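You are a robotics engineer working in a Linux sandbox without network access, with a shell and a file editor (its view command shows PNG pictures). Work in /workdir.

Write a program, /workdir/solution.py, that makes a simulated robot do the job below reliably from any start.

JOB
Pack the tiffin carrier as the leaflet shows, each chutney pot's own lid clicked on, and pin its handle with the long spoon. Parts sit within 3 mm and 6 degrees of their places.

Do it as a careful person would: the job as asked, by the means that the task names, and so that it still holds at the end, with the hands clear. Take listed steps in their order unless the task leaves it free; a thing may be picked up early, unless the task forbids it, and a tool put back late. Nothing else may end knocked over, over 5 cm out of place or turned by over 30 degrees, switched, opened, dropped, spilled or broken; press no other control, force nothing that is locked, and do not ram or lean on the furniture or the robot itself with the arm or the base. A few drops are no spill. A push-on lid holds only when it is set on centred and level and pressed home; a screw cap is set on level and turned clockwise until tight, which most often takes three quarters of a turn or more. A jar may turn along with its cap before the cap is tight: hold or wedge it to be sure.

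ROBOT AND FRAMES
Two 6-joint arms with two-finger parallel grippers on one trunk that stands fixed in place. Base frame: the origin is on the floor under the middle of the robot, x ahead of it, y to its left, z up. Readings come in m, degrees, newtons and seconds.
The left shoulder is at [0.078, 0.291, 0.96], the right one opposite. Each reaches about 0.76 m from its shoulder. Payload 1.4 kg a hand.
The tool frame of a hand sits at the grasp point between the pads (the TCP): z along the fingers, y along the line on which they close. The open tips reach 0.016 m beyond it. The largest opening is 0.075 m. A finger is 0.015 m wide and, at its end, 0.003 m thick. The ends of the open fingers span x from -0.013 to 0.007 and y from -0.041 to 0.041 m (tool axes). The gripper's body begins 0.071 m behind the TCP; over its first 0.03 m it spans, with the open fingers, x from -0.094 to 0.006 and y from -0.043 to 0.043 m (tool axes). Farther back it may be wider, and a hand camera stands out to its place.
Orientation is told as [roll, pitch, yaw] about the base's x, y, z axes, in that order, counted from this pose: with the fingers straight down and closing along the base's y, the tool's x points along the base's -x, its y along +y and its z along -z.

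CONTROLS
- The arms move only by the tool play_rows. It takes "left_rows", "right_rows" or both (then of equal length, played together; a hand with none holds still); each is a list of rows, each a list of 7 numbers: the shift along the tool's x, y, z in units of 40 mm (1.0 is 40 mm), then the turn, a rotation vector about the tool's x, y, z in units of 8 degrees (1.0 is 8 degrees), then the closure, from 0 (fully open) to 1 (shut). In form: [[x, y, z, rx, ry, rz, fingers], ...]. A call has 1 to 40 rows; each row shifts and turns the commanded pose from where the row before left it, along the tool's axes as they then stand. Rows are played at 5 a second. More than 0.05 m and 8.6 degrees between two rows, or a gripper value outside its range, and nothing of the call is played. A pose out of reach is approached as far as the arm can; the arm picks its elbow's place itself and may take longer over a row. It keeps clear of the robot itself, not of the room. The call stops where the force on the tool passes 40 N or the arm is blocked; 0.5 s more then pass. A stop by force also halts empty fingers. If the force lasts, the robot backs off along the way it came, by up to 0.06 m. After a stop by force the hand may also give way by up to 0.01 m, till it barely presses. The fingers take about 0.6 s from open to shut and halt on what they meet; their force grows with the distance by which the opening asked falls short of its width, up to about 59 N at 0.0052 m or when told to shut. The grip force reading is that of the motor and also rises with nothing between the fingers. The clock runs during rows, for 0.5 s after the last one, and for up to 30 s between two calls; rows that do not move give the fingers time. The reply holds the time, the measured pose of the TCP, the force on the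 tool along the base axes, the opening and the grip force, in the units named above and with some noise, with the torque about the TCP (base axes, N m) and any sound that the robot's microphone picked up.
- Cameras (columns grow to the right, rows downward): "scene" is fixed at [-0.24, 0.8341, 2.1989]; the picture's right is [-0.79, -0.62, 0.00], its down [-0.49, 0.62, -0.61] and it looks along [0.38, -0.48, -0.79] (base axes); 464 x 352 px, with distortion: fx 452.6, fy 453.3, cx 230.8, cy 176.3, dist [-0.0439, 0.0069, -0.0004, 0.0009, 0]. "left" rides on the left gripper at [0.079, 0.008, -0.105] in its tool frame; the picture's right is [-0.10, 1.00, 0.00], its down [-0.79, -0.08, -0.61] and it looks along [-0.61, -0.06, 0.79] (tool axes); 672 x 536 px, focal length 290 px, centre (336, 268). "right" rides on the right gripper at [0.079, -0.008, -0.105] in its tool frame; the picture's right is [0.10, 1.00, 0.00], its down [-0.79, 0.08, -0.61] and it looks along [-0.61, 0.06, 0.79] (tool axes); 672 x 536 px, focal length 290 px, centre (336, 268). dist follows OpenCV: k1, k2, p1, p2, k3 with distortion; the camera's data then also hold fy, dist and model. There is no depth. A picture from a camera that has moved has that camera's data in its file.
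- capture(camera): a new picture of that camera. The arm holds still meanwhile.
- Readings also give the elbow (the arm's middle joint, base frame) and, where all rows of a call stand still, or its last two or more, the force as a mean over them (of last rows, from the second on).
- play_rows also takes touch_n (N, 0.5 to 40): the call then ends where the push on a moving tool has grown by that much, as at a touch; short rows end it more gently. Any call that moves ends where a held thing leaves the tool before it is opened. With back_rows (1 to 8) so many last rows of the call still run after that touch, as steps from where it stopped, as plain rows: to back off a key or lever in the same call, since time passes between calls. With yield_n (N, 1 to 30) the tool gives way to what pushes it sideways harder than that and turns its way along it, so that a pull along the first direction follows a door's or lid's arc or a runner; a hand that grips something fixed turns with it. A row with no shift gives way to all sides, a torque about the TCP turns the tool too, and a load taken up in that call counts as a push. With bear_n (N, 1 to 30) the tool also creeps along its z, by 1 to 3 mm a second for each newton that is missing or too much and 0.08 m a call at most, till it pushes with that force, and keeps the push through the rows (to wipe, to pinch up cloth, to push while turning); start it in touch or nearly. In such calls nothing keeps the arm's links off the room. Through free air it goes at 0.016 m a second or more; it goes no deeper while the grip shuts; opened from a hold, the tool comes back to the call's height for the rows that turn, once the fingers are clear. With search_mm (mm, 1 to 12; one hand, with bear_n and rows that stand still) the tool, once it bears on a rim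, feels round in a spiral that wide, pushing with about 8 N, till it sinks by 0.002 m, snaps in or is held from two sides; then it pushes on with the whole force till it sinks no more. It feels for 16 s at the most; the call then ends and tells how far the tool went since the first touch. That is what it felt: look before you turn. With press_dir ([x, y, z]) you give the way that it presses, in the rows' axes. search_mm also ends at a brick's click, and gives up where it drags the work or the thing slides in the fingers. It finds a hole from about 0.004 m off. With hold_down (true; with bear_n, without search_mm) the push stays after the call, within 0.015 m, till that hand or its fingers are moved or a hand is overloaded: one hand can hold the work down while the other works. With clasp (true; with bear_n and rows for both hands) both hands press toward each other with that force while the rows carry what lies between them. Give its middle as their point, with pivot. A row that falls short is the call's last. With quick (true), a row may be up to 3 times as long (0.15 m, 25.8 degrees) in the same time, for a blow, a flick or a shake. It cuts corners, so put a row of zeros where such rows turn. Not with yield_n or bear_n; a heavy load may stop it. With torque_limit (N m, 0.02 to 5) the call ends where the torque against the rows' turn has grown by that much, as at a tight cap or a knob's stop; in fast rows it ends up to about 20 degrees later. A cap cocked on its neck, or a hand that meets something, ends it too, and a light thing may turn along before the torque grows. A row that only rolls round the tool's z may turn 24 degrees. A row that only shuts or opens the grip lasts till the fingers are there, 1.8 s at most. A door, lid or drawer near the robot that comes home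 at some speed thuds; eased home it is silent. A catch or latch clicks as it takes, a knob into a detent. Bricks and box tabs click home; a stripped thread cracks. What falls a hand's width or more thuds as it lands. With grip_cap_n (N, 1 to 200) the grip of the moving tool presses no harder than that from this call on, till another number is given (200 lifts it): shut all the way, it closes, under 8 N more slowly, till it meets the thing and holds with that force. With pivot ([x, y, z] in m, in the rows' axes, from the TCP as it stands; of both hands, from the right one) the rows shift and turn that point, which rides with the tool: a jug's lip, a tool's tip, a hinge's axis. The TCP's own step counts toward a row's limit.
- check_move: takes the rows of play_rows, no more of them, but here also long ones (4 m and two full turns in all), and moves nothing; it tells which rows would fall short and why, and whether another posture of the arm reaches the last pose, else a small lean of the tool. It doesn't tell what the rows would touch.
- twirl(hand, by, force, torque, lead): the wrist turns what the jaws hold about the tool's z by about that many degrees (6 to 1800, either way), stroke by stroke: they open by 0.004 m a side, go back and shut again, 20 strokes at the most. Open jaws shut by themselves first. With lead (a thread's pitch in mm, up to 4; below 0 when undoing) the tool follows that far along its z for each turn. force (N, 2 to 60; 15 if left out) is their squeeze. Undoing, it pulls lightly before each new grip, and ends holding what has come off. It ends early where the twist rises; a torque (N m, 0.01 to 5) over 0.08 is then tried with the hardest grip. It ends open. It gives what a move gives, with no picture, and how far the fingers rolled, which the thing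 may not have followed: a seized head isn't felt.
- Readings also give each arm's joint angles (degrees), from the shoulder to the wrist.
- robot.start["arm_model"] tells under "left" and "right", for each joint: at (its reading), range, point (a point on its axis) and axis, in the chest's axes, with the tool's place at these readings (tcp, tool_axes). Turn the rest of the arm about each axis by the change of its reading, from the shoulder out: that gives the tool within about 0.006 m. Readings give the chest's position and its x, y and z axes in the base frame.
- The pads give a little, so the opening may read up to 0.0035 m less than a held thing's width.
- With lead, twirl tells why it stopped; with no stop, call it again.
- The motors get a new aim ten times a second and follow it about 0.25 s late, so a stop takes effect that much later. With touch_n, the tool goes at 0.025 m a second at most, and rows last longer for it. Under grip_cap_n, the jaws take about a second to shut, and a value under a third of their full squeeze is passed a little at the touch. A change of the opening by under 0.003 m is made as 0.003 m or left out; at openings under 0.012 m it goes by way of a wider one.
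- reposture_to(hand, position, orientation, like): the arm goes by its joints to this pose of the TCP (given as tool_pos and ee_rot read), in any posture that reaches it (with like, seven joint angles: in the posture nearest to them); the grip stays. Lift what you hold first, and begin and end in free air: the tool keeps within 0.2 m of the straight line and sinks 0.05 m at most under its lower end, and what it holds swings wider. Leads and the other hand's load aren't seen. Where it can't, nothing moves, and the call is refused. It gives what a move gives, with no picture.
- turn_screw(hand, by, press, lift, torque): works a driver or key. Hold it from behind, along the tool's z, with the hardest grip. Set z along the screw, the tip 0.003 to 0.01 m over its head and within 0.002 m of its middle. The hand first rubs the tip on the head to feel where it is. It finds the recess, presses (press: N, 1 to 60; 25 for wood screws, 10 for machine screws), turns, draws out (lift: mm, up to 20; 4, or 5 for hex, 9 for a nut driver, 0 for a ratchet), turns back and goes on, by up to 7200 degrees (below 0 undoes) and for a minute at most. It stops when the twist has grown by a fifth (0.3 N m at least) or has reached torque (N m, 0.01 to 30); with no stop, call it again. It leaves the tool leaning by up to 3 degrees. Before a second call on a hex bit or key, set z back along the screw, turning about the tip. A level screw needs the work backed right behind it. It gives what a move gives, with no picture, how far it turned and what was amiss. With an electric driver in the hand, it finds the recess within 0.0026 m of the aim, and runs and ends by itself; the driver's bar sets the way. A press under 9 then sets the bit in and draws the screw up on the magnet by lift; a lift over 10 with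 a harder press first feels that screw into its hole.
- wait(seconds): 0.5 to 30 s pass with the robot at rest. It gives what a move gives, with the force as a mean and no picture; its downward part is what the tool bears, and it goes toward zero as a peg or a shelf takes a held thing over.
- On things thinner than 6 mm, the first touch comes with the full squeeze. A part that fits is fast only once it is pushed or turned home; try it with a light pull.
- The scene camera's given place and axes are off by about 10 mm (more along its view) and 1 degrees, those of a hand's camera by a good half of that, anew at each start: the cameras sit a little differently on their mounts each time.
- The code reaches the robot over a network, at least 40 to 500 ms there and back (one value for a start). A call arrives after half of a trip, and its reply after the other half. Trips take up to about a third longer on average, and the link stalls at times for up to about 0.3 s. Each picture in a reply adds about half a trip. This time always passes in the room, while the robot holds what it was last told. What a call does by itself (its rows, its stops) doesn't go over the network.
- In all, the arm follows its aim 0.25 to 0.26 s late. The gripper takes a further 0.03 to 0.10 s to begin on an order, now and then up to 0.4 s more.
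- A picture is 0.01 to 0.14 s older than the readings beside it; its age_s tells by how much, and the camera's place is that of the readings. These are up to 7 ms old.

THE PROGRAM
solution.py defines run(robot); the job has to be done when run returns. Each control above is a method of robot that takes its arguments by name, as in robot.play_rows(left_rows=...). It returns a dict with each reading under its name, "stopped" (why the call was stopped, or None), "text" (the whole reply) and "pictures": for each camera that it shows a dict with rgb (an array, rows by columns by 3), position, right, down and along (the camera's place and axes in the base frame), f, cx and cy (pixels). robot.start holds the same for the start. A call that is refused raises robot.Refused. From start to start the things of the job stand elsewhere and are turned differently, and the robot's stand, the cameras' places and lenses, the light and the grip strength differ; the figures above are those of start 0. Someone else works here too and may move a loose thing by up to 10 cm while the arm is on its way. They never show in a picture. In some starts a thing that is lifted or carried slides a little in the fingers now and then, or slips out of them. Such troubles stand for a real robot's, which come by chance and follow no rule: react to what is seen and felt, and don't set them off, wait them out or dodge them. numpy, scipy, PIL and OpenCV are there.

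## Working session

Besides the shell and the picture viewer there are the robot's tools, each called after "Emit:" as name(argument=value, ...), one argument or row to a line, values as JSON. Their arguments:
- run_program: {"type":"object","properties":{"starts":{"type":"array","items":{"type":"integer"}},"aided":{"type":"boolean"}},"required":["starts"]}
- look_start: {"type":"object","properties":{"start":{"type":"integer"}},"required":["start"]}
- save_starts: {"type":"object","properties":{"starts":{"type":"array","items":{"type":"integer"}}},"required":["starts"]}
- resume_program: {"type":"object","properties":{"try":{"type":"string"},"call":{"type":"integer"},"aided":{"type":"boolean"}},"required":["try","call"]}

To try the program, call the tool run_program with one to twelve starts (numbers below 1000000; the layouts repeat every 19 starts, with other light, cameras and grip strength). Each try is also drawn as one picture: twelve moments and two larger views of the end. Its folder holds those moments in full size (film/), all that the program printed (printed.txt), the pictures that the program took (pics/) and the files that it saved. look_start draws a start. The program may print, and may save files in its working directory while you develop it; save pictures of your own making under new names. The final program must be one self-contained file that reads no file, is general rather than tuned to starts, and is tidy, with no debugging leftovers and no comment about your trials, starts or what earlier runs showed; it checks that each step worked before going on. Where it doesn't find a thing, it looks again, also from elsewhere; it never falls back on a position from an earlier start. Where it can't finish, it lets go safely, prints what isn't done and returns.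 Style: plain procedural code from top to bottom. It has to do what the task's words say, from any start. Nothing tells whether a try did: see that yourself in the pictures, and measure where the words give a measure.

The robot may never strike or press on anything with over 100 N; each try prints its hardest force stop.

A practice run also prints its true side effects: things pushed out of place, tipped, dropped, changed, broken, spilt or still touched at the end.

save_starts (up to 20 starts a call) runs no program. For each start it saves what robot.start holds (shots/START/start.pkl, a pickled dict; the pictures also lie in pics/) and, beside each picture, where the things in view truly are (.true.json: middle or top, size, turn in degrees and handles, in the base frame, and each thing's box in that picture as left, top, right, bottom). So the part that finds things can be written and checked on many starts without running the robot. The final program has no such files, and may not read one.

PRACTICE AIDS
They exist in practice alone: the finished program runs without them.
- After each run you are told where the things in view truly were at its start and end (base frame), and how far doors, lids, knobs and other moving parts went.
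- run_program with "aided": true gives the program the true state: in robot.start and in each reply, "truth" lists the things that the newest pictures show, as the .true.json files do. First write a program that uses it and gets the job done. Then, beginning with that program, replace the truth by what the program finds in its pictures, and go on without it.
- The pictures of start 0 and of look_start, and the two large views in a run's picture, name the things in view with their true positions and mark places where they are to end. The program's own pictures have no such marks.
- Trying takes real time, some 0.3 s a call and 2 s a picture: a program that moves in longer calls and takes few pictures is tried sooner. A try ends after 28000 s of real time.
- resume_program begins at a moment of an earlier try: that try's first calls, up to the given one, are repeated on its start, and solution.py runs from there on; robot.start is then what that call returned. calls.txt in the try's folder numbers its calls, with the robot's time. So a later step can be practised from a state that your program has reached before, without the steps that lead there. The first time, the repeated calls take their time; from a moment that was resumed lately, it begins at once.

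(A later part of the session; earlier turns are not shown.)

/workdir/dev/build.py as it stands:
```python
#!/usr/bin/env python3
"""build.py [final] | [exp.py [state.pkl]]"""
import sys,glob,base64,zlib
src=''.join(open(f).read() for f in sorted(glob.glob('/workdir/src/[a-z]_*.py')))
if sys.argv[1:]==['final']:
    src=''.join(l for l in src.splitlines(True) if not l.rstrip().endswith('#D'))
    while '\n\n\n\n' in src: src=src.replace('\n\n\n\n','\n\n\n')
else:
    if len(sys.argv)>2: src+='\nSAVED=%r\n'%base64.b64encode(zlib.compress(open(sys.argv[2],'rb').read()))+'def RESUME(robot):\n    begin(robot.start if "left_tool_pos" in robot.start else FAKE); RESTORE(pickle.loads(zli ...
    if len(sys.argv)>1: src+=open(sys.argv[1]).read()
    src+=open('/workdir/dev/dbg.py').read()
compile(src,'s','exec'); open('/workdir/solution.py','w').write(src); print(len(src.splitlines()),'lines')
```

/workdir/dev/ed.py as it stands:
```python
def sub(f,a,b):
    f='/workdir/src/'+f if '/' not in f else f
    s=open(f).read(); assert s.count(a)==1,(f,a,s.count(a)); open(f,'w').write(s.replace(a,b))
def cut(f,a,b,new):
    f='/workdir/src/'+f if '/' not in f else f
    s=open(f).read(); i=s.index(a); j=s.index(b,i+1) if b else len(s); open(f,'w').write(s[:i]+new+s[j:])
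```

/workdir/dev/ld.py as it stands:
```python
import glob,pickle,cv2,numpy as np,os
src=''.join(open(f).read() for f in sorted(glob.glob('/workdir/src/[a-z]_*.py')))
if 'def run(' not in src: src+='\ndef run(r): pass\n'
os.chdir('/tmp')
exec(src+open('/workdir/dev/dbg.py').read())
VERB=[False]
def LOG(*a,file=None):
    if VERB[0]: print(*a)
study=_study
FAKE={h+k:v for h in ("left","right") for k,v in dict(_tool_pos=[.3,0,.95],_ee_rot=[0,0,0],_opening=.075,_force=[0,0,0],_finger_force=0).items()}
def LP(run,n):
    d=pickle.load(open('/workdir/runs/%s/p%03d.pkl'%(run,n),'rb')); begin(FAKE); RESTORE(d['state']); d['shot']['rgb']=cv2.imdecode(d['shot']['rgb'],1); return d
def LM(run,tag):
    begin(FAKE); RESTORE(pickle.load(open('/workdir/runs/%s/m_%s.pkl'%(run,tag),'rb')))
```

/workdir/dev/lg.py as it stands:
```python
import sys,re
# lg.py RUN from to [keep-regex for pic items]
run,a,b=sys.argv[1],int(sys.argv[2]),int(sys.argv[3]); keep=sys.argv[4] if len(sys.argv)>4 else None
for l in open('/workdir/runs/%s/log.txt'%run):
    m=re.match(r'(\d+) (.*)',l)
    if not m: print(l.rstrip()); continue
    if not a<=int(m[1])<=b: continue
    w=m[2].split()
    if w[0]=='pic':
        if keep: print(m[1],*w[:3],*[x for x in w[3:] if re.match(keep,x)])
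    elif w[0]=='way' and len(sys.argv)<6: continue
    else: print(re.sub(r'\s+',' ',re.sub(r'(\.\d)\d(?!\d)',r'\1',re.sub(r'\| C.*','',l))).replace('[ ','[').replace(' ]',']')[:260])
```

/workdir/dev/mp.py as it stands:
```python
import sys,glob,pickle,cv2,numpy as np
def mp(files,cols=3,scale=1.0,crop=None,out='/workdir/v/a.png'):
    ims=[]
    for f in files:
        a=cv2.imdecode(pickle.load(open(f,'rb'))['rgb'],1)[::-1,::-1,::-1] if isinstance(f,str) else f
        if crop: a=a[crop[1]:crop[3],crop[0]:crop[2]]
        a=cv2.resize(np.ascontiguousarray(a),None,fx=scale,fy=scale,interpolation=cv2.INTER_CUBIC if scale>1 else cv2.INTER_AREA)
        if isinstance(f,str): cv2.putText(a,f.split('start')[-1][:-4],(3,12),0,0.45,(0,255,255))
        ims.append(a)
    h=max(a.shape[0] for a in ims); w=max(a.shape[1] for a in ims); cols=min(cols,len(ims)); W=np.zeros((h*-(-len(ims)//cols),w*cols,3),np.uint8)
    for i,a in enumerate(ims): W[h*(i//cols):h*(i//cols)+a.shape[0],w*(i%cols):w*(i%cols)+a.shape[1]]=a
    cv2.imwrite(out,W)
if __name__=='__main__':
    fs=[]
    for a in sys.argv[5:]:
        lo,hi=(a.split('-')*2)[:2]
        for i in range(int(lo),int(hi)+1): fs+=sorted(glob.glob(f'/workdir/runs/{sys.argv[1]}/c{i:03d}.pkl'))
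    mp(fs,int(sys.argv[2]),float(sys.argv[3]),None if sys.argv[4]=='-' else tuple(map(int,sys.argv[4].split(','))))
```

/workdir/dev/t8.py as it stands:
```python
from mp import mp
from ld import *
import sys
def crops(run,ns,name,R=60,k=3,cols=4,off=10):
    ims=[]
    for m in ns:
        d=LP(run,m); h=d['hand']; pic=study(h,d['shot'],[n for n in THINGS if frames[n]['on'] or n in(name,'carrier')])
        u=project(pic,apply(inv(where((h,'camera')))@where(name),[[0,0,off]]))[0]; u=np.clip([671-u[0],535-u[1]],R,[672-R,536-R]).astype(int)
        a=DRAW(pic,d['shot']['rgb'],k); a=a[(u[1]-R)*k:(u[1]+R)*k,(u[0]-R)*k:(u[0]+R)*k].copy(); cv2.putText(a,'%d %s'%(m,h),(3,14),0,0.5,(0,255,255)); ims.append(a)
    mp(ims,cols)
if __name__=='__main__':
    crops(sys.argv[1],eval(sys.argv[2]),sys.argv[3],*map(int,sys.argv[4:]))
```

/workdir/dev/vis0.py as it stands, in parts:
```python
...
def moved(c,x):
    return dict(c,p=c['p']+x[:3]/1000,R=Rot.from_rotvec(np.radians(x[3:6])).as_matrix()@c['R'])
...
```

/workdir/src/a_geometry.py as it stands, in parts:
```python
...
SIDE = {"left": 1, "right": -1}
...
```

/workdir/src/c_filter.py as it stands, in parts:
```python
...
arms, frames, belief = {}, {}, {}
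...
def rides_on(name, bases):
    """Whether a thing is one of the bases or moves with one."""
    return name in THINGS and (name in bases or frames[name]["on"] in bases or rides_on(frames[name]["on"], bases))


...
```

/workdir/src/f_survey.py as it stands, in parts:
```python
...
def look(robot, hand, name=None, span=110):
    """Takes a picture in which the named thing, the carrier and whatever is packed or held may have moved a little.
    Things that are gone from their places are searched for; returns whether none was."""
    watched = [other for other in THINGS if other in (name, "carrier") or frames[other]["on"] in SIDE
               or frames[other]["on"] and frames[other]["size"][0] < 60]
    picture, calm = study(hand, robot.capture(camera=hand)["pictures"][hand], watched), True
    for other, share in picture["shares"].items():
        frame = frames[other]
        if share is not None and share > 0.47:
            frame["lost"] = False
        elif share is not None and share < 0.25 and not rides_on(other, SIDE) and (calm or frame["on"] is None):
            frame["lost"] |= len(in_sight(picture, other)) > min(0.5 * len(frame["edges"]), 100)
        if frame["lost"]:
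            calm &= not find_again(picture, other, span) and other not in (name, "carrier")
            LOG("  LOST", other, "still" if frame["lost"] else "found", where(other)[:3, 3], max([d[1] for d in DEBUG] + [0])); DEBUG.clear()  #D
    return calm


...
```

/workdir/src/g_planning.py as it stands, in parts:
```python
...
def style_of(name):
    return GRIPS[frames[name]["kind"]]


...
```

View /workdir/v/a.png

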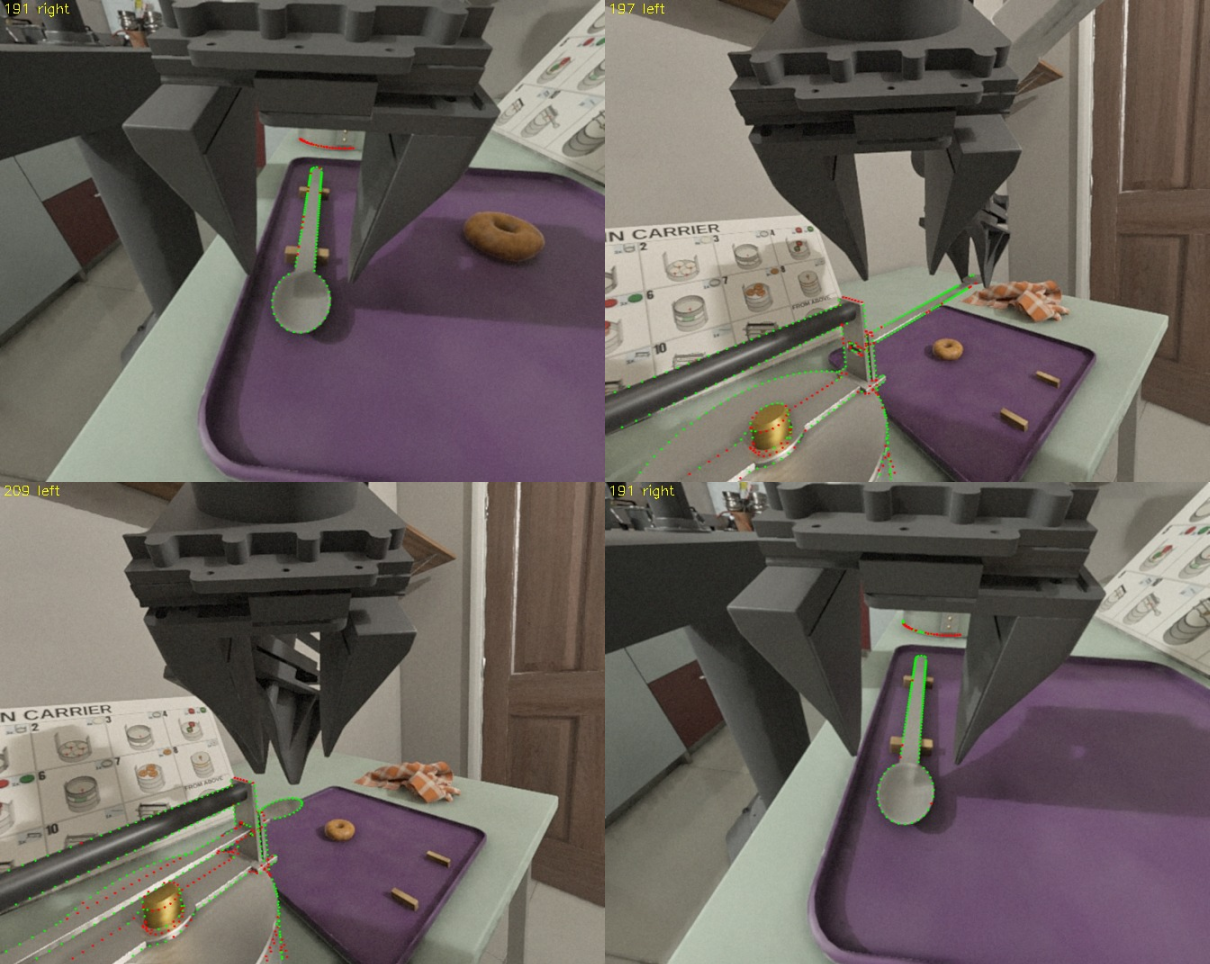

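```bash
cd /workdir/dev; python3 - <<'E'
from ed import *
sub('f_survey.py','''frames[other]["on"] and frames[other]["size"][0] < 60]''','''frames[other]["on"] and not style_of(other)["view"]]''')
sub('f_survey.py','''not rides_on(other, SIDE) and (calm or frame["on"] is None):''','''not rides_on(other, SIDE) and (calm and other in watched or frame["on"] is None):''')
E
cat > sm.py <<'E'
import sys,glob,re
# sm.py RUNNO : one summary per start
for d in sorted(glob.glob('/workdir/runs/%s_*'%sys.argv[1])):
    L=open(d+'/log.txt').read().split('\n'); print('##',d.split('/')[-1],[l for l in L if '=====' in l][-1])
    steps={}; last={}; moved={}; lost={}; cur='survey'; ev=[]
    for l in L:
        if m:=re.match(r'\d+ STEP (.*) (\d+)',l): steps[m[1]]=int(m[2]); cur=m[1]
        if 'CHECK inspected' in l:
            for m in re.finditer(r'(\w+) true\((\S+) (\S+) (\S+) t(\S+)\)',l): last[m[1]]=[float(v) for v in m.groups()[1:]]
        if m:=re.match(r'\d+ +MOVED (\D+) ',l): moved[m[1]]=moved.get(m[1],0)+1
        if m:=re.match(r'(\d+) +LOST (\D+) (still|found)',l): lost.setdefault(m[2],[]).append(m[1]+m[3][0])
        if 'MISHAP' in l or ('!!' in l and 'snap' not in l) or 'Error' in l: ev.append('%s{%s}'%(l.replace('MISHAP ','')[:130],cur))
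    G=dict(fiid=(26.2,-26.2),seid=(-26.2,-26.2),thid=(26.2,26.2),foid=(-26.2,26.2),repo=(0,30),grpo=(0,-30),reca=(0,30),grca=(0,-30),fiva=(28.6,-16.5),seva=(-28.6,-16.5),thva=(0,33),spo=(18.3,0))
    if last: print('  err',' '.join('%s:%.1f'%(k,((v[0]-G.get(k,(0,0))[0])**2+(v[1]-G.get(k,(0,0))[1])**2)**.5)+('/t%d'%v[3] if v[3]>2 else '') for k,v in last.items()))
    print('  retries',{k:v for k,v in steps.items() if v>1},'snaps',sum('snap' in l for l in L),'moved',moved,'lost',{k:v if len(v)<5 else v[:2]+[len(v)]+v[-1:] for k,v in lost.items()})
    for e in ev[:int(sys.argv[2]) if sys.argv[2:] else 8]: print('   ',e)
E
python3 build.py
```

```text
1327 lines
```

Emit:
run_program(
  starts=[1,3,4,9,12,14,15,18],
  aided=true,
)

```text
start 1: the program ran to its end; ended at 1055 s after 533 calls; force stops 1, the hardest at 43 N; side effects: none; picture: runs/019_start1/film.png
truly, at the start (base frame, m): tiffin carrier middle [0.532, -0.016, 0.826], turned -95.0 degrees; idli middle [0.452, -0.166, 0.753], turned -90.0 degrees; idli middle [0.452, -0.242, 0.753], turned -90.0 degrees; idli middle [0.452, -0.318, 0.753], turned -90.0 degrees; idli middle [0.452, -0.394, 0.753], turned -90.0 degrees; steel tier middle [0.421, 0.347, 0.767], turned -90.0 degrees; steel tier middle [0.587, 0.346, 0.767], turned -90.0 degrees; mint chutney pot middle [0.545, 0.228, 0.757], turned -90.0 degrees; tomato chutney pot middle [0.544, 0.152, 0.757], turned -90.0 degrees; vada middle [0.538, -0.185, 0.754], turned -90.0 degrees; vada middle [0.538, -0.28, 0.754], turned -90.0 degrees; vada middle [0.538, -0.375, 0.754], turned -90.0 degrees; tiffin lid middle [0.42, 0.191, 0.757], turned -90.0 degrees; carrying handle middle [0.63, -0.28, 0.777], turned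 -90.0 degrees; long tiffin spoon middle [0.385, -0.279, 0.754], turned -90.0 degrees; green pot lid middle [0.625, 0.228, 0.749], turned -90.0 degrees
truly, at the end (base frame, m): tiffin carrier middle [0.419, 0.035, 0.826], turned -93.0 degrees; steel tier middle [0.419, 0.035, 0.845], turned -142.0 degrees; steel tier middle [0.419, 0.036, 0.804], turned -152.0 degrees; vada middle [0.451, 0.033, 0.836], turned -107.0 degrees; tiffin lid middle [0.433, 0.186, 0.757], turned -92.0 degrees; carrying handle middle [0.63, -0.28, 0.777], turned -90.0 degrees; long tiffin spoon middle [0.385, -0.279, 0.754], turned -90.0 degrees; brown tray middle [0.505, 0.268, 0.747], turned -90.0 degrees; purple tray middle [0.52, -0.28, 0.747], turned -90.0 degrees; dishcloth middle [0.556, -0.596, 0.759], its own corners [[0.515, -0.574, 0.741], [0.511, -0.653, 0.747], [0.653, -0.644, 0.742], [0.7, -0.521, 0.741]], 27% lying open
Mishap: something was moved during the work on the third idli
Mishap: something was moved during the work on the second tier
Mishap: row 1 steps farther than a row can; nothing moved
Mishap: row 1 steps farther than a row can; nothing moved
Mishap: stopped in row 2 (left hand): the force on the tool passed its limit at 43 N (the readings are from after the stop); the commanded pose is now the measured one
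Mishap: something was moved during the work on the lid
Not in place: third vada, lid, handle, spoon
real 1215 cpu 98 pics 169

start 3: the program ran to its end; ended at 1216 s after 744 calls; force stops 0; side effects: none; picture: runs/019_start3/film.png
truly, at the start (base frame, m): tiffin carrier middle [0.524, 0.052, 0.826], turned -84.0 degrees; idli middle [0.446, -0.106, 0.753], turned -87.0 degrees; idli middle [0.45, -0.182, 0.753], turned -87.0 degrees; idli middle [0.453, -0.258, 0.753], turned -87.0 degrees; idli middle [0.457, -0.334, 0.753], turned -87.0 degrees; steel tier middle [0.439, 0.419, 0.767], turned -91.0 degrees; steel tier middle [0.605, 0.417, 0.767], turned -91.0 degrees; mint chutney pot middle [0.561, 0.3, 0.757], turned -91.0 degrees; tomato chutney pot middle [0.56, 0.224, 0.757], turned -91.0 degrees; vada middle [0.533, -0.121, 0.754], turned -87.0 degrees; vada middle [0.537, -0.216, 0.754], turned -87.0 degrees; vada middle [0.542, -0.311, 0.754], turned -87.0 degrees; tiffin lid middle [0.437, 0.263, 0.757], turned -91.0 degrees; carrying handle middle [0.629, -0.212, 0.777], turned -87.0 degrees; long tiffin spoon middle [0.385, -0.222, 0.754], turned -87.0 degrees; green pot lid middle [0.641, 0.299, 0.749], turned -91.0 degrees
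truly, at the end (base frame, m): tiffin carrier middle [0.398, 0.035, 0.826], turned -77.0 degrees; steel tier middle [0.398, 0.035, 0.804], turned 146.0 degrees; steel tier middle [0.398, 0.035, 0.845], turned 167.0 degrees; tiffin lid middle [0.398, 0.036, 0.876], turned -112.0 degrees; carrying handle middle [0.398, 0.035, 0.905], turned -77.0 degrees; long tiffin spoon middle [0.404, 0.016, 0.897], turned -77.0 degrees; brown tray middle [0.522, 0.34, 0.747], turned -91.0 degrees; purple tray middle [0.52, -0.217, 0.747], turned -87.0 degrees; dishcloth middle [0.556, -0.547, 0.759], its own corners [[0.514, -0.524, 0.741], [0.511, -0.603, 0.747], [0.653, -0.594, 0.742], [0.7, -0.472, 0.741]], 27% lying open
The carrier is packed and pinned.
real 1418 cpu 116 pics 230

start 4: the program ran to its end; ended at 1690 s after 935 calls; force stops 0; side effects: none; picture: runs/019_start4/film.png
truly, at the start (base frame, m): tiffin carrier middle [0.531, 0.003, 0.826], turned -90.0 degrees; idli middle [0.441, -0.157, 0.753], turned -86.0 degrees; idli middle [0.446, -0.233, 0.753], turned -86.0 degrees; idli middle [0.452, -0.309, 0.753], turned -86.0 degrees; idli middle [0.457, -0.385, 0.753], turned -86.0 degrees; steel tier middle [0.418, 0.341, 0.767], turned -88.0 degrees; steel tier middle [0.584, 0.348, 0.767], turned -88.0 degrees; mint chutney pot middle [0.547, 0.228, 0.757], turned -88.0 degrees; tomato chutney pot middle [0.55, 0.152, 0.757], turned -88.0 degrees; vada middle [0.528, -0.17, 0.754], turned -86.0 degrees; vada middle [0.535, -0.265, 0.754], turned -86.0 degrees; vada middle [0.542, -0.36, 0.754], turned -86.0 degrees; tiffin lid middle [0.424, 0.185, 0.757], turned -88.0 degrees; carrying handle middle [0.627, -0.258, 0.777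], turned -86.0 degrees; long tiffin spoon middle [0.382, -0.275, 0.754], turned -86.0 degrees; green pot lid middle [0.627, 0.231, 0.749], turned -88.0 degrees
truly, at the end (base frame, m): tiffin carrier middle [0.4, 0.005, 0.826], turned -82.0 degrees; steel tier middle [0.4, 0.005, 0.804], turned -147.0 degrees; steel tier middle [0.399, 0.005, 0.845], turned -110.0 degrees; tiffin lid middle [0.399, 0.005, 0.876], turned -110.0 degrees; carrying handle middle [0.4, 0.005, 0.905], turned -82.0 degrees; long tiffin spoon middle [0.383, -0.279, 0.754], turned -86.0 degrees; brown tray middle [0.505, 0.267, 0.747], turned -88.0 degrees; purple tray middle [0.517, -0.266, 0.747], turned -86.0 degrees; dishcloth middle [0.556, -0.597, 0.759], its own corners [[0.514, -0.574, 0.741], [0.511, -0.653, 0.747], [0.653, -0.644, 0.742], [0.7, -0.522, 0.741]], 27% lying open
Mishap: the right hand has no free way
Mishap: the spoon does not go in
Mishap: the spoon does not go in
Mishap: the spoon does not go in
Mishap: the spoon does not go in
Not in place: spoon
real 1847 cpu 135 pics 276

start 9: the program ran to its end; ended at 714 s after 424 calls; force stops 0; side effects: none; picture: runs/019_start9/film.png
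truly, at the start (base frame, m): tiffin carrier middle [0.507, 0.107, 0.826], turned -114.0 degrees; idli middle [0.4, -0.078, 0.753], turned -88.0 degrees; idli middle [0.402, -0.154, 0.753], turned -88.0 degrees; idli middle [0.404, -0.23, 0.753], turned -88.0 degrees; idli middle [0.407, -0.306, 0.753], turned -88.0 degrees; steel tier middle [0.387, 0.478, 0.767], turned -91.0 degrees; steel tier middle [0.553, 0.475, 0.767], turned -91.0 degrees; mint chutney pot middle [0.509, 0.357, 0.757], turned -91.0 degrees; tomato chutney pot middle [0.507, 0.281, 0.757], turned -91.0 degrees; vada middle [0.486, -0.094, 0.754], turned -88.0 degrees; vada middle [0.489, -0.189, 0.754], turned -88.0 degrees; vada middle [0.492, -0.284, 0.754], turned -88.0 degrees; tiffin lid middle [0.384, 0.322, 0.757], turned -91.0 degrees; carrying handle middle [0.581, -0.186, 0.777], turned -88.0 degrees; long tiffin spoon middle [0.336, -0.192, 0.754], turned -88.0 degrees; green pot lid middle [0.588, 0.356, 0.749], turned -91.0 degrees
truly, at the end (base frame, m): tiffin carrier middle [0.357, 0.08, 0.826], turned -80.0 degrees; steel tier middle [0.358, 0.079, 0.804], turned -178.0 degrees; steel tier middle [0.553, 0.474, 0.767], turned -91.0 degrees; mint chutney pot middle [0.326, 0.076, 0.798], turned -71.0 degrees; tomato chutney pot middle [0.385, 0.085, 0.798], turned -73.0 degrees; vada middle [0.486, -0.094, 0.754], turned -88.0 degrees; vada middle [0.489, -0.189, 0.754], turned -88.0 degrees; vada middle [0.492, -0.284, 0.754], turned -88.0 degrees; tiffin lid middle [0.384, 0.321, 0.757], turned -91.0 degrees; carrying handle middle [0.581, -0.186, 0.777], turned -88.0 degrees; long tiffin spoon middle [0.336, -0.192, 0.754], turned -88.0 degrees; green pot lid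 middle [0.589, 0.356, 0.749], turned -91.0 degrees; red pot lid middle [0.583, 0.275, 0.749], turned -38.0 degrees; brown tray middle [0.469, 0.398, 0.747], turned -91.0 degrees; purple tray middle [0.471, -0.19, 0.747], turned -88.0 degrees; dishcloth middle [0.506, -0.496, 0.759], its own corners [[0.465, -0.474, 0.741], [0.461, -0.553, 0.747], [0.603, -0.544, 0.742], [0.65, -0.421, 0.741]], 27% lying open
Mishap: the left hand has no free way
Mishap: the red cap does not go in
Mishap: something is in the left hand's way
Mishap: something is in the left hand's way
Not in place: red cap, green cap, second tier, first vada, second vada, third vada, lid, handle, spoon
real 892 cpu 84 pics 133

start 12: the program ran to its end; ended at 1349 s after 775 calls; force stops 0; side effects: none; picture: runs/019_start12/film.png
truly, at the start (base frame, m): tiffin carrier middle [0.565, 0.03, 0.826], turned -99.0 degrees; idli middle [0.452, -0.116, 0.753], turned -90.0 degrees; idli middle [0.452, -0.192, 0.753], turned -90.0 degrees; idli middle [0.452, -0.268, 0.753], turned -90.0 degrees; idli middle [0.452, -0.344, 0.753], turned -90.0 degrees; steel tier middle [0.444, 0.442, 0.767], turned -90.0 degrees; steel tier middle [0.61, 0.443, 0.767], turned -90.0 degrees; mint chutney pot middle [0.568, 0.325, 0.757], turned -90.0 degrees; tomato chutney pot middle [0.568, 0.249, 0.757], turned -90.0 degrees; vada middle [0.538, -0.135, 0.754], turned -90.0 degrees; vada middle [0.538, -0.23, 0.754], turned -90.0 degrees; vada middle [0.538, -0.325, 0.754], turned -90.0 degrees; tiffin lid middle [0.444, 0.286, 0.757], turned -90.0 degrees; carrying handle middle [0.63, -0.23, 0.777], turned -90.0 degrees; long tiffin spoon middle [0.385, -0.229, 0.754], turned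 -90.0 degrees; green pot lid middle [0.648, 0.325, 0.749], turned -90.0 degrees
truly, at the end (base frame, m): tiffin carrier middle [0.405, 0.04, 0.826], turned -81.0 degrees; steel tier middle [0.405, 0.04, 0.804], turned 141.0 degrees; steel tier middle [0.405, 0.04, 0.845], turned -107.0 degrees; tiffin lid middle [0.405, 0.04, 0.876], turned -127.0 degrees; carrying handle middle [0.405, 0.039, 0.905], turned -81.0 degrees; long tiffin spoon middle [0.408, 0.022, 0.897], turned -81.0 degrees; brown tray middle [0.528, 0.365, 0.747], turned -90.0 degrees; purple tray middle [0.52, -0.23, 0.747], turned -90.0 degrees; dishcloth middle [0.556, -0.547, 0.759], its own corners [[0.514, -0.524, 0.741], [0.511, -0.603, 0.747], [0.653, -0.594, 0.742], [0.7, -0.472, 0.741]], 27% lying open
Mishap: the right hand has no free way
Mishap: something was moved during the work on the third idli
Mishap: the left hand has no free way
Mishap: the spoon does not go in
Mishap: something is in the right hand's way
The carrier is packed and pinned.
real 1535 cpu 120 pics 241

start 14: the program ran to its end; ended at 1075 s after 635 calls; force stops 0; side effects: none; picture: runs/019_start14/film.png
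truly, at the start (base frame, m): tiffin carrier middle [0.513, -0.053, 0.826], turned -85.0 degrees; idli middle [0.402, -0.215, 0.753], turned -88.0 degrees; idli middle [0.404, -0.291, 0.753], turned -88.0 degrees; idli middle [0.406, -0.367, 0.753], turned -88.0 degrees; idli middle [0.408, -0.443, 0.753], turned -88.0 degrees; steel tier middle [0.366, 0.297, 0.767], turned -90.0 degrees; steel tier middle [0.532, 0.296, 0.767], turned -90.0 degrees; mint chutney pot middle [0.489, 0.178, 0.757], turned -90.0 degrees; tomato chutney pot middle [0.489, 0.102, 0.757], turned -90.0 degrees; vada middle [0.489, -0.231, 0.754], turned -88.0 degrees; vada middle [0.491, -0.326, 0.754], turned -88.0 degrees; vada middle [0.494, -0.421, 0.754], turned -88.0 degrees; tiffin lid middle [0.365, 0.141, 0.757], turned -90.0 degrees; carrying handle middle [0.583, -0.324, 0.777], turned -88.0 degrees; long tiffin spoon middle [0.338, -0.329, 0.754], turned -88.0 degrees; green pot lid middle [0.569, 0.178, 0.749], turned -90.0 degrees
truly, at the end (base frame, m): tiffin carrier middle [0.362, -0.031, 0.826], turned -81.0 degrees; steel tier middle [0.362, -0.031, 0.804], turned -152.0 degrees; steel tier middle [0.362, -0.032, 0.845], turned -148.0 degrees; tiffin lid middle [0.362, -0.031, 0.876], turned -115.0 degrees; carrying handle middle [0.362, -0.03, 0.905], turned -81.0 degrees; long tiffin spoon middle [0.339, -0.341, 0.754], turned -88.0 degrees; purple tray middle [0.473, -0.327, 0.747], turned -88.0 degrees; brown tray middle [0.449, 0.218, 0.747], turned -90.0 degrees; dishcloth middle [0.506, -0.646, 0.759], its own corners [[0.465, -0.624, 0.741], [0.461, -0.703, 0.747], [0.603, -0.694, 0.742], [0.65, -0.571, 0.741]], 27% lying open
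Mishap: the left hand has no free way
Mishap: something was moved during the work on the green pot
Mishap: something is in the right hand's way
Mishap: something is in the right hand's way
Mishap: something is in the right hand's way
Mishap: something is in the right hand's way
Not in place: spoon
real 1241 cpu 110 pics 211

start 15: the program ran to its end; ended at 999 s after 605 calls; force stops 0; side effects: none; picture: runs/019_start15/film.png
truly, at the start (base frame, m): tiffin carrier middle [0.518, -0.098, 0.826], turned -85.0 degrees; idli middle [0.401, -0.246, 0.753], turned -91.0 degrees; idli middle [0.401, -0.322, 0.753], turned -91.0 degrees; idli middle [0.4, -0.398, 0.753], turned -91.0 degrees; idli middle [0.399, -0.474, 0.753], turned -91.0 degrees; steel tier middle [0.385, 0.253, 0.767], turned -93.0 degrees; steel tier middle [0.551, 0.245, 0.767], turned -93.0 degrees; mint chutney pot middle [0.503, 0.129, 0.757], turned -93.0 degrees; tomato chutney pot middle [0.5, 0.053, 0.757], turned -93.0 degrees; vada middle [0.487, -0.266, 0.754], turned -91.0 degrees; vada middle [0.486, -0.361, 0.754], turned -91.0 degrees; vada middle [0.485, -0.456, 0.754], turned -91.0 degrees; tiffin lid middle [0.378, 0.097, 0.757], turned -93.0 degrees; carrying handle middle [0.578, -0.361, 0.777], turned -91.0 degrees; long tiffin spoon middle [0.333, -0.358, 0.754], turned -91.0 degrees; green pot lid middle [0.583, 0.126, 0.749], turned -93.0 degrees
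truly, at the end (base frame, m): tiffin carrier middle [0.349, -0.074, 0.826], turned -79.0 degrees; steel tier middle [0.349, -0.074, 0.804], turned -142.0 degrees; steel tier middle [0.349, -0.074, 0.845], turned -144.0 degrees; tiffin lid middle [0.35, -0.074, 0.876], turned -117.0 degrees; carrying handle middle [0.35, -0.074, 0.905], turned -80.0 degrees; long tiffin spoon middle [0.356, -0.412, 0.748], turned -94.0 degrees; dishcloth middle [0.506, -0.696, 0.759], its own corners [[0.465, -0.674, 0.741], [0.461, -0.753, 0.747], [0.603, -0.744, 0.742], [0.65, -0.621, 0.741]], 27% lying open; purple tray middle [0.469, -0.364, 0.747], turned -90.0 degrees; brown tray middle [0.465, 0.171, 0.747], turned -93.0 degrees
Mishap: something is in the right hand's way
Mishap: row 1 steps farther than a row can; nothing moved
Mishap: row 1 steps farther than a row can; nothing moved
Mishap: row 1 steps farther than a row can; nothing moved
Mishap: row 1 steps farther than a row can; nothing moved
Not in place: spoon
real 1147 cpu 104 pics 203

start 18: the program ran to its end; ended at 1540 s after 792 calls; force stops 0; side effects: none; picture: runs/019_start18/film.png
truly, at the start (base frame, m): tiffin carrier middle [0.524, 0.098, 0.826], turned -115.0 degrees; idli middle [0.452, -0.066, 0.753], turned -90.0 degrees; idli middle [0.452, -0.142, 0.753], turned -90.0 degrees; idli middle [0.452, -0.218, 0.753], turned -90.0 degrees; idli middle [0.452, -0.294, 0.753], turned -90.0 degrees; steel tier middle [0.438, 0.467, 0.767], turned -89.0 degrees; steel tier middle [0.604, 0.468, 0.767], turned -89.0 degrees; mint chutney pot middle [0.563, 0.35, 0.757], turned -89.0 degrees; tomato chutney pot middle [0.564, 0.274, 0.757], turned -89.0 degrees;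 vada middle [0.538, -0.085, 0.754], turned -90.0 degrees; vada middle [0.538, -0.18, 0.754], turned -90.0 degrees; vada middle [0.538, -0.275, 0.754], turned -90.0 degrees; tiffin lid middle [0.439, 0.311, 0.757], turned -89.0 degrees; carrying handle middle [0.63, -0.18, 0.777], turned -90.0 degrees; long tiffin spoon middle [0.385, -0.179, 0.754], turned -90.0 degrees; green pot lid middle [0.643, 0.35, 0.749], turned -89.0 degrees
truly, at the end (base frame, m): tiffin carrier middle [0.404, 0.059, 0.826], turned -75.0 degrees; steel tier middle [0.405, 0.06, 0.804], turned -168.0 degrees; steel tier middle [0.404, 0.06, 0.845], turned 167.0 degrees; tiffin lid middle [0.405, 0.059, 0.876], turned -126.0 degrees; carrying handle middle [0.404, 0.059, 0.905], turned -75.0 degrees; long tiffin spoon middle [0.409, 0.04, 0.897], turned -75.0 degrees; brown tray middle [0.523, 0.389, 0.747], turned -89.0 degrees; purple tray middle [0.52, -0.18, 0.747], turned -90.0 degrees; dishcloth middle [0.556, -0.496, 0.759], its own corners [[0.515, -0.474, 0.741], [0.511, -0.553, 0.747], [0.653, -0.544, 0.742], [0.7, -0.421, 0.741]], 27% lying open
Mishap: something was moved during the work on the first idli
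Mishap: something was moved during the work on the first idli
Mishap: the right hand has no free way
Mishap: the left hand has no free way
The carrier is packed and pinned.
real 1696 cpu 130 pics 239
```

```bash
cd /workdir/dev; python3 sm.py 019
```

```text
## 019_start1 533 ===== end clock 1054.9 cpu 98
  err fiid:1.6 seid:0.4 thid:0.9 foid:0.6 fiti:0.0 repo:1.2 grpo:2.0 grca:3.9 seti:0.0 fiva:1.6 seva:1.0 thva:0.4
  retries {'third idli': 2, 'second tier': 2, 'third vada': 4} snaps 2 moved {'carrier': 1, 'third idli': 2, 'first tier': 1, 'red cap': 2, 'second tier': 1, 'lid': 2, 'third vada': 1} lost {'third idli': ['121f'], 'carrier': ['356f', '523f']}
    121 something was moved during the work on the third idli{third idli}
    356 something was moved during the work on the second tier{second tier}
    510 row 1 steps farther than a row can; nothing moved{lid}
    512 row 1 steps farther than a row can; nothing moved{third vada}
    519 !! stopped in row 2 (left hand): the force on the tool passed its limit at 43 N (the readings are from after the stop); the co{third vada}
    519 stopped in row 2 (left hand): the force on the tool passed its limit at 43 N (the readings are from after the stop); the comma{third vada}
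    520 !! None ['stops so far: 1, the hardest at 43 N']{third vada}
    521 !! None ['stops so far: 1, the hardest at 43 N']{third vada}
## 019_start12 775 ===== end clock 1348.9 cpu 120
  err fiid:1.0 seid:0.6 thid:1.0 foid:1.3 fiti:1.0 repo:2.1 grpo:1.9 grca:1.8 seti:0.0 fiva:1.1 seva:1.8 thva:0.6 lid:0.0 han:1.0 spo:0.1
  retries {'first idli': 2, 'second idli': 2, 'third idli': 3, 'lid': 2, 'spoon': 3} snaps 2 moved {'carrier': 5, 'third idli': 1, 'first tier': 1, 'red cap': 2, 'green cap': 1, 'second vada': 1, 'handle': 2} lost {'third idli': ['153f']}
    66 the right hand has no free way{first idli}
    153 something was moved during the work on the third idli{third idli}
    536 the left hand has no free way{lid}
    675 the spoon does not go in{spoon}
    696 something is in the right hand's way{spoon}
## 019_start14 635 ===== end clock 1075.2 cpu 110
  err fiid:1.2 seid:2.4 thid:0.4 foid:1.5 fiti:0.0 repo:1.6 grpo:0.4 reca:1.6 grca:0.4 seti:1.0 fiva:0.5 seva:0.5 thva:0.7 lid:0.0 han:1.0
  retries {'first idli': 2, 'first tier': 2, 'green pot': 2, 'spoon': 4} snaps 2 moved {'first idli': 3, 'carrier': 3, 'red cap': 1, 'red pot': 1} lost {'green pot': ['257f']}
    194 the left hand has no free way{first tier}
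    257 something was moved during the work on the green pot{green pot}
    593 something is in the right hand's way{spoon}
    613 something is in the right hand's way{spoon}
    623 something is in the right hand's way{spoon}
    633 something is in the right hand's way{spoon}
## 019_start15 605 ===== end clock 998.8 cpu 104
  err fiid:1.4 seid:0.5 thid:1.1 foid:0.5 fiti:0.0 repo:2.5 grpo:0.7 grca:0.7 seti:0.0 fiva:0.1 seva:1.2 thva:0.4 lid:1.0 han:1.4
  retries {'red pot': 2, 'spoon': 4} snaps 2 moved {'carrier': 5, 'red pot': 2, 'red cap': 1, 'second tier': 1, 'third vada': 1} lost {}
    573 !! None ['right hand out of reach, approached as far as the arm can: row 32 (row 32: the arm would meet the other arm; short b{spoon}
    580 something is in the right hand's way{spoon}
    592 !! None ['right hand out of reach, approached as far as the arm can: row 1 (row 1: joint 6 at its end (1 is at the shoulder); {spoon}
    595 row 1 steps farther than a row can; nothing moved{spoon}
    597 row 1 steps farther than a row can; nothing moved{spoon}
    604 row 1 steps farther than a row can; nothing moved{spoon}
## 019_start18 792 ===== end clock 1540.0 cpu 130
  err fiid:1.7 seid:0.8 thid:1.1 foid:1.1 fiti:1.0 repo:0.6 grpo:2.6 grca:3.6 seti:1.0 fiva:1.2 seva:0.6 thva:1.2 lid:1.0 han:0.0 spo:1.3
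  retries {'carrier': 3, 'first idli': 4, 'first tier': 2, 'red pot': 2, 'handle': 2} snaps 2 moved {'first idli': 2, 'carrier': 10, 'first tier': 1, 'red pot': 2, 'red cap': 5, 'green pot': 3, 'green cap': 2} lost {'carrier': ['69f', '112f']}
    69 something was moved during the work on the first idli{first idli}
    112 something was moved during the work on the first idli{first idli}
    152 the right hand has no free way{first idli}
    282 the left hand has no free way{first tier}
## 019_start3 744 ===== end clock 1216.0 cpu 116
  err fiid:0.5 seid:0.5 thid:1.1 foid:1.1 fiti:0.0 repo:5.7 grpo:1.6 grca:1.5 seti:1.0 fiva:2.6 seva:0.9 thva:0.9 lid:1.0 han:0.0 spo:2.3
  retries {'first idli': 2, 'third idli': 2, 'red pot': 3, 'green pot': 2} snaps 2 moved {'third idli': 3, 'carrier': 6, 'red cap': 7, 'green pot': 4, 'red pot': 5, 'lid': 2, 'spoon': 1} lost {'green cap': ['361s', '363s', '386s', '396s']}
## 019_start4 935 ===== end clock 1690.3 cpu 135
  err fiid:1.4 seid:0.4 thid:0.7 foid:0.7 fiti:1.4 repo:0.4 grpo:0.9 grca:0.8 seti:0.0 fiva:1.5 seva:2.4 thva:0.7 lid:0.0 han:1.0
  retries {'first idli': 3, 'second idli': 4, 'third idli': 2, 'red pot': 2, 'spoon': 4} snaps 2 moved {'carrier': 8, 'second idli': 3, 'third idli': 3, 'red pot': 1, 'second tier': 1, 'third vada': 1, 'spoon': 5} lost {}
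    69 the right hand has no free way{first idli}
    743 the spoon does not go in{spoon}
    803 the spoon does not go in{spoon}
    861 the spoon does not go in{spoon}
    922 the spoon does not go in{spoon}
## 019_start9 424 ===== end clock 713.9 cpu 84
  err fiid:0.9 seid:0.4 thid:1.7 foid:0.7 fiti:1.4 repo:1.6 grpo:1.8
  retries {'first tier': 2, 'red pot': 2, 'red cap': 4} snaps 0 moved {'carrier': 3, 'red cap': 4, 'red pot': 9} lost {}
    176 the left hand has no free way{first tier}
    363 the red cap does not go in{red cap}
    412 something is in the left hand's way{red cap}
    422 something is in the left hand's way{red cap}
```

```bash
cd /workdir/dev; grep -n "STEP red\|STEP green" ../runs/019_start3/log.txt | cut -d: -f2 | tr '\n' ';'; echo; python3 lg.py 019_start3 270 440 'car|repo|reca' | grep -vE "travel|grip plan|release|=====" | cut -c1-170 | awk '$1<300 || $1>385'
```

```text
256 STEP red pot 1;285 STEP green pot 1;310 STEP red cap 1;365 STEP green pot 2;388 STEP red pot 2;416 STEP red pot 3;442 STEP green cap 1;
270 pic 100 left reca:0.85:0.8:2 car:0.64:1.0:3 repo:0.72:0.8:4
270 CHECK top repo true(0.6 30.4 104.0 t0) mine(1.5 31.7 104.4 t0.4) 
272 pic 101 left reca:0.64:0.5:2 car:0.61:1.0:3 repo:0.85:0.6:3
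276 settle left 4 [-0.2 0.0 -0.3 -0.2 0.0 -0.3] [0.0 -0.1 0.0] 
277 CHECK lined up repo true(-0.8 28.6 47.0 t1) mine(-0.1 29.7 47.0 t0.2) 
278 grip left 55.3 200 -> 55.5 0.1 
279 CHECK opened repo true(-1.0 27.6 45.0 t0) mine(-0.5 29.4 44.9 t0.0) 
281 pic 102 left reca:0.87:0.7:2 car:0.61:0.9:3 repo:0.88:0.6:7
283 pic 103 left car:0.64:0.9:3 repo:0.87:0.8:2
285 pic 104 left reca:0.87:0.2:1 car:0.61:1.4:2 repo:0.85:0.1:2
285 CHECK inspected fiti true(-0.0 -0.0 41.0 t0) mine(0.3 0.3 41.4 t0.2) repo true(-1.0 27.6 45.0 t0) mine(-0.7 28.5 45.1 t0.1) 
285 STEP green pot 1 
286 grip left 62.0 200 -> 62.3 0.0 
288 pic 105 left reca:0.87:0.3:3
291 pic 106 left reca:0.82:0.8:4
291 settle left 0 [0.5 0.1 -0.6] [-0.0 0.0 0.0] 
292 grip left 0.0 12 -> 41.6 12.1 
294 pic 107 left reca:0.86:0.3:3
294 in hand green pot [-0.0 -0.0 -2.4] [0.0 0.1 -0.0] 
297 pic 108 left car:0.71:2.0:2
297 CHECK top grpo true(-0.6 -30.4 104.0 t1) mine(0.2 -29.5 103.8 t0.3) 
299 pic 109 left car:0.74:1.0:2 repo:0.81:0.4:2
386 MOVED red cap 0.2 1 
386 pic 128 left car:0.63:1.3:3 reca:0.74:2.9:10 repo:0.42:0.8:5
386 LOST green cap still [635.6 293.1 743.7] 0.0 
388 MOVED red pot 0.4 3 
388 pic 129 left car:0.64:0.6:2 reca:0.76:0.5:6 repo:0.54:0.9:20
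388 CHECK inspected fiti true(-0.0 -0.0 41.0 t0) mine(0.5 0.2 41.3 t0.1) repo true(-2.0 27.8 45.0 t0) mine(-8.4 40.5 45.1 t0.1) grpo true(-0.6 -30.4 45.0 t0) mine(-0.3 -2
388 STEP red pot 2 
389 grip left 56.7 200 -> 56.2 0.0 
391 MOVED red cap 0.3 1 
391 pic 130 left car:0.6:2.0:5 reca:0.81:2.5:16 repo:0.5:1.2:7
393 pic 131 left car:0.56:1.3:4 reca:0.83:0.8:10 repo:0.48:0.8:5
394 settle left 1 [-0.1 0.4 0.0] [-0.2 -0.0 0.0] 
396 MOVED green pot 0.5 1 
396 MOVED red cap 0.3 1 
396 pic 132 left car:0.61:2.4:4 reca:0.7:2.4:16
396 LOST green cap still [635.6 293.1 743.7] 0.4 
397 settle left 1 [0.2 0.2 0.8] [-0.2 -0.2 -0.0] 
398 grip left 0.0 8 -> 50.7 6.2 
400 MOVED green pot 0.4 1 
400 MOVED red pot 0.1 1 
400 pic 133 left car:0.62:2.1:4 reca:0.77:1.5:11 repo:0.61:2.0:15
400 in hand red pot [4.2 0.0 5.0] [-0.7 -1.5 2.6] 
402 MOVED red cap 0.3 3 
402 pic 134 left car:0.67:1.0:3 reca:0.62:2.7:41 repo:0.54:0.8:5
402 CHECK top repo true(-1.0 16.5 111.0 t2) mine(-0.8 29.0 104.2 t2.3) 
404 MOVED red pot 0.5 1 
404 pic 135 left car:0.62:2.3:3 reca:0.66:0.8:13 repo:0.62:1.5:15
407 settle left 3 [-0.4 -0.1 -0.1 -0.4 -0.1 -0.1] [-0.0 -0.0 -0.0] 
408 CHECK lined up repo true(-1.5 19.6 52.0 t0) mine(0.1 29.6 47.2 t0.1) 
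409 grip left 62.9 200 -> 62.9 0.1 
410 CHECK opened repo true(-1.5 19.6 45.0 t0) mine(0.1 29.8 44.9 t0.0) 
412 MOVED red cap 0.3 1 
412 pic 136 left car:0.72:0.9:3 reca:0.64:4.4:16
414 pic 137 left car:0.65:0.6:3 reca:0.77:0.9:6 repo:0.57:0.8:4
416 pic 138 left car:0.68:1.1:2 reca:0.74:0.7:5
416 CHECK inspected fiti true(-0.0 -0.0 41.0 t0) mine(0.5 0.2 41.3 t0.1) repo true(-1.5 19.6 45.0 t0) mine(-0.8 24.9 44.5 t0.1) grpo true(-0.6 -30.4 45.0 t0) mine(-0.3 -2
416 STEP red pot 3 
417 grip left 63.8 200 -> 62.9 0.0 
419 pic 139 left car:0.69:0.8:2 reca:0.78:0.7:7
422 pic 140 left car:0.66:0.7:3 reca:0.78:1.0:9
424 settle left 2 [0.0 -0.6 0.8] [0.0 0.1 -0.0] 
425 grip left 0.0 8 -> 50.3 6.6 
425 in hand red pot [0.5 0. 0.2] [-0.2 0.1 0.0] 
428 pic 141 left car:0.62:1.1:2 reca:0.78:1.4:13
433 settle left 5 [0.5 0.3 0.0 0.5 0.3 0.0] [-0.0 -0.2 0.0] 
434 CHECK lined up repo true(-0.5 24.5 48.0 t0) mine(-0.3 30.6 47.5 t0.2) 
435 grip left 61.3 200 -> 61.4 0.1 
436 CHECK opened repo true(0.4 24.3 45.0 t0) mine(1.7 30.9 44.9 t0.0) 
438 pic 142 left car:0.67:0.6:2 reca:0.83:0.7:11
440 pic 143 left car:0.66:0.7:2 reca:0.78:0.6:6 repo:0.59:0.5:2
```

```bash
cd /workdir/dev; python3 lg.py 019_start3 322 365 'car|repo|reca|grpo' | grep -vE "travel|grip plan|release|=====|press" | cut -c1-130; python3 t8.py 019_start3 "(117,118,119,120,121,122,123,124,127,128,129,130)" "red cap" 55 3
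```

```text
328 settle left 11 [1.2 0.6 2.2] [-0.0 -0.5 0.0] 
329 grip left 0.0 8 -> 51.5 6.8 
331 pic 115 left reca:0.84:0.5:6
331 in hand red cap [3.2 0. 0.8] [0.0 -0.1 0.1] 
334 pic 116 left car:0.64:1.2:3 grpo:0.86:0.4:3 reca:0.86:0.2:4 repo:0.84:0.2:2
334 CHECK top reca NOTRUTH mine(-2.0 26.2 103.6) 
336 pic 117 left car:0.63:0.6:2 grpo:0.85:0.3:4 reca:0.8:0.7:4 repo:0.76:0.2:3
343 settle left 7 [0.1 -0.9 0.6 0.1 -0.9 0.6] [-0.0 -0.0 -0.1] 
344 CHECK lined up reca NOTRUTH mine(0.4 28.4 74.2) 
345 lag 2.3 [0. 0. 3.] [0.6 -1.0 2.2] 
346 grip left 53.6 200 -> 53.4 0.0 
347 CHECK opened reca NOTRUTH mine(-0.5 28.2 64.6) 
349 pic 118 left car:0.68:0.8:3 grpo:0.84:0.3:3 reca:0.87:0.9:7 repo:0.43:0.4:2
350 grip left 14.0 200 -> 14.4 0.1 
353 pic 119 left car:0.58:1.0:2 grpo:0.84:0.4:3 reca:0.8:0.8:4
354 settle left 1 [0.0 0.3 -0.0] [0.0 -0.0 0.] 
358 !! None ['heard: snap'] 
361 pic 120 left car:0.59:0.8:2 grpo:0.84:0.2:3 reca:0.73:1.5:3
361 LOST green cap still [635.6 292.9 743.7] 0.3 
363 pic 121 left car:0.61:0.8:2 reca:0.79:0.8:2 grpo:0.85:0.2:2
363 LOST green cap still [635.6 292.9 743.7] 0.0 
365 MOVED carrier 0.6 1 
365 MOVED red cap 0.4 1 
365 MOVED green pot 0.4 1 
365 pic 122 left car:0.68:1.4:15 reca:0.74:0.7:7 grpo:0.81:1.2:7
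365 CHECK inspected fiti true(-0.0 -0.0 41.0 t0) mine(0.5 0.2 41.3 t0.1) repo true(-2.0 27.8 45.0 t0) mine(-0.6 28.3 45.1 t0.1) gr
365 STEP green pot 2 
```

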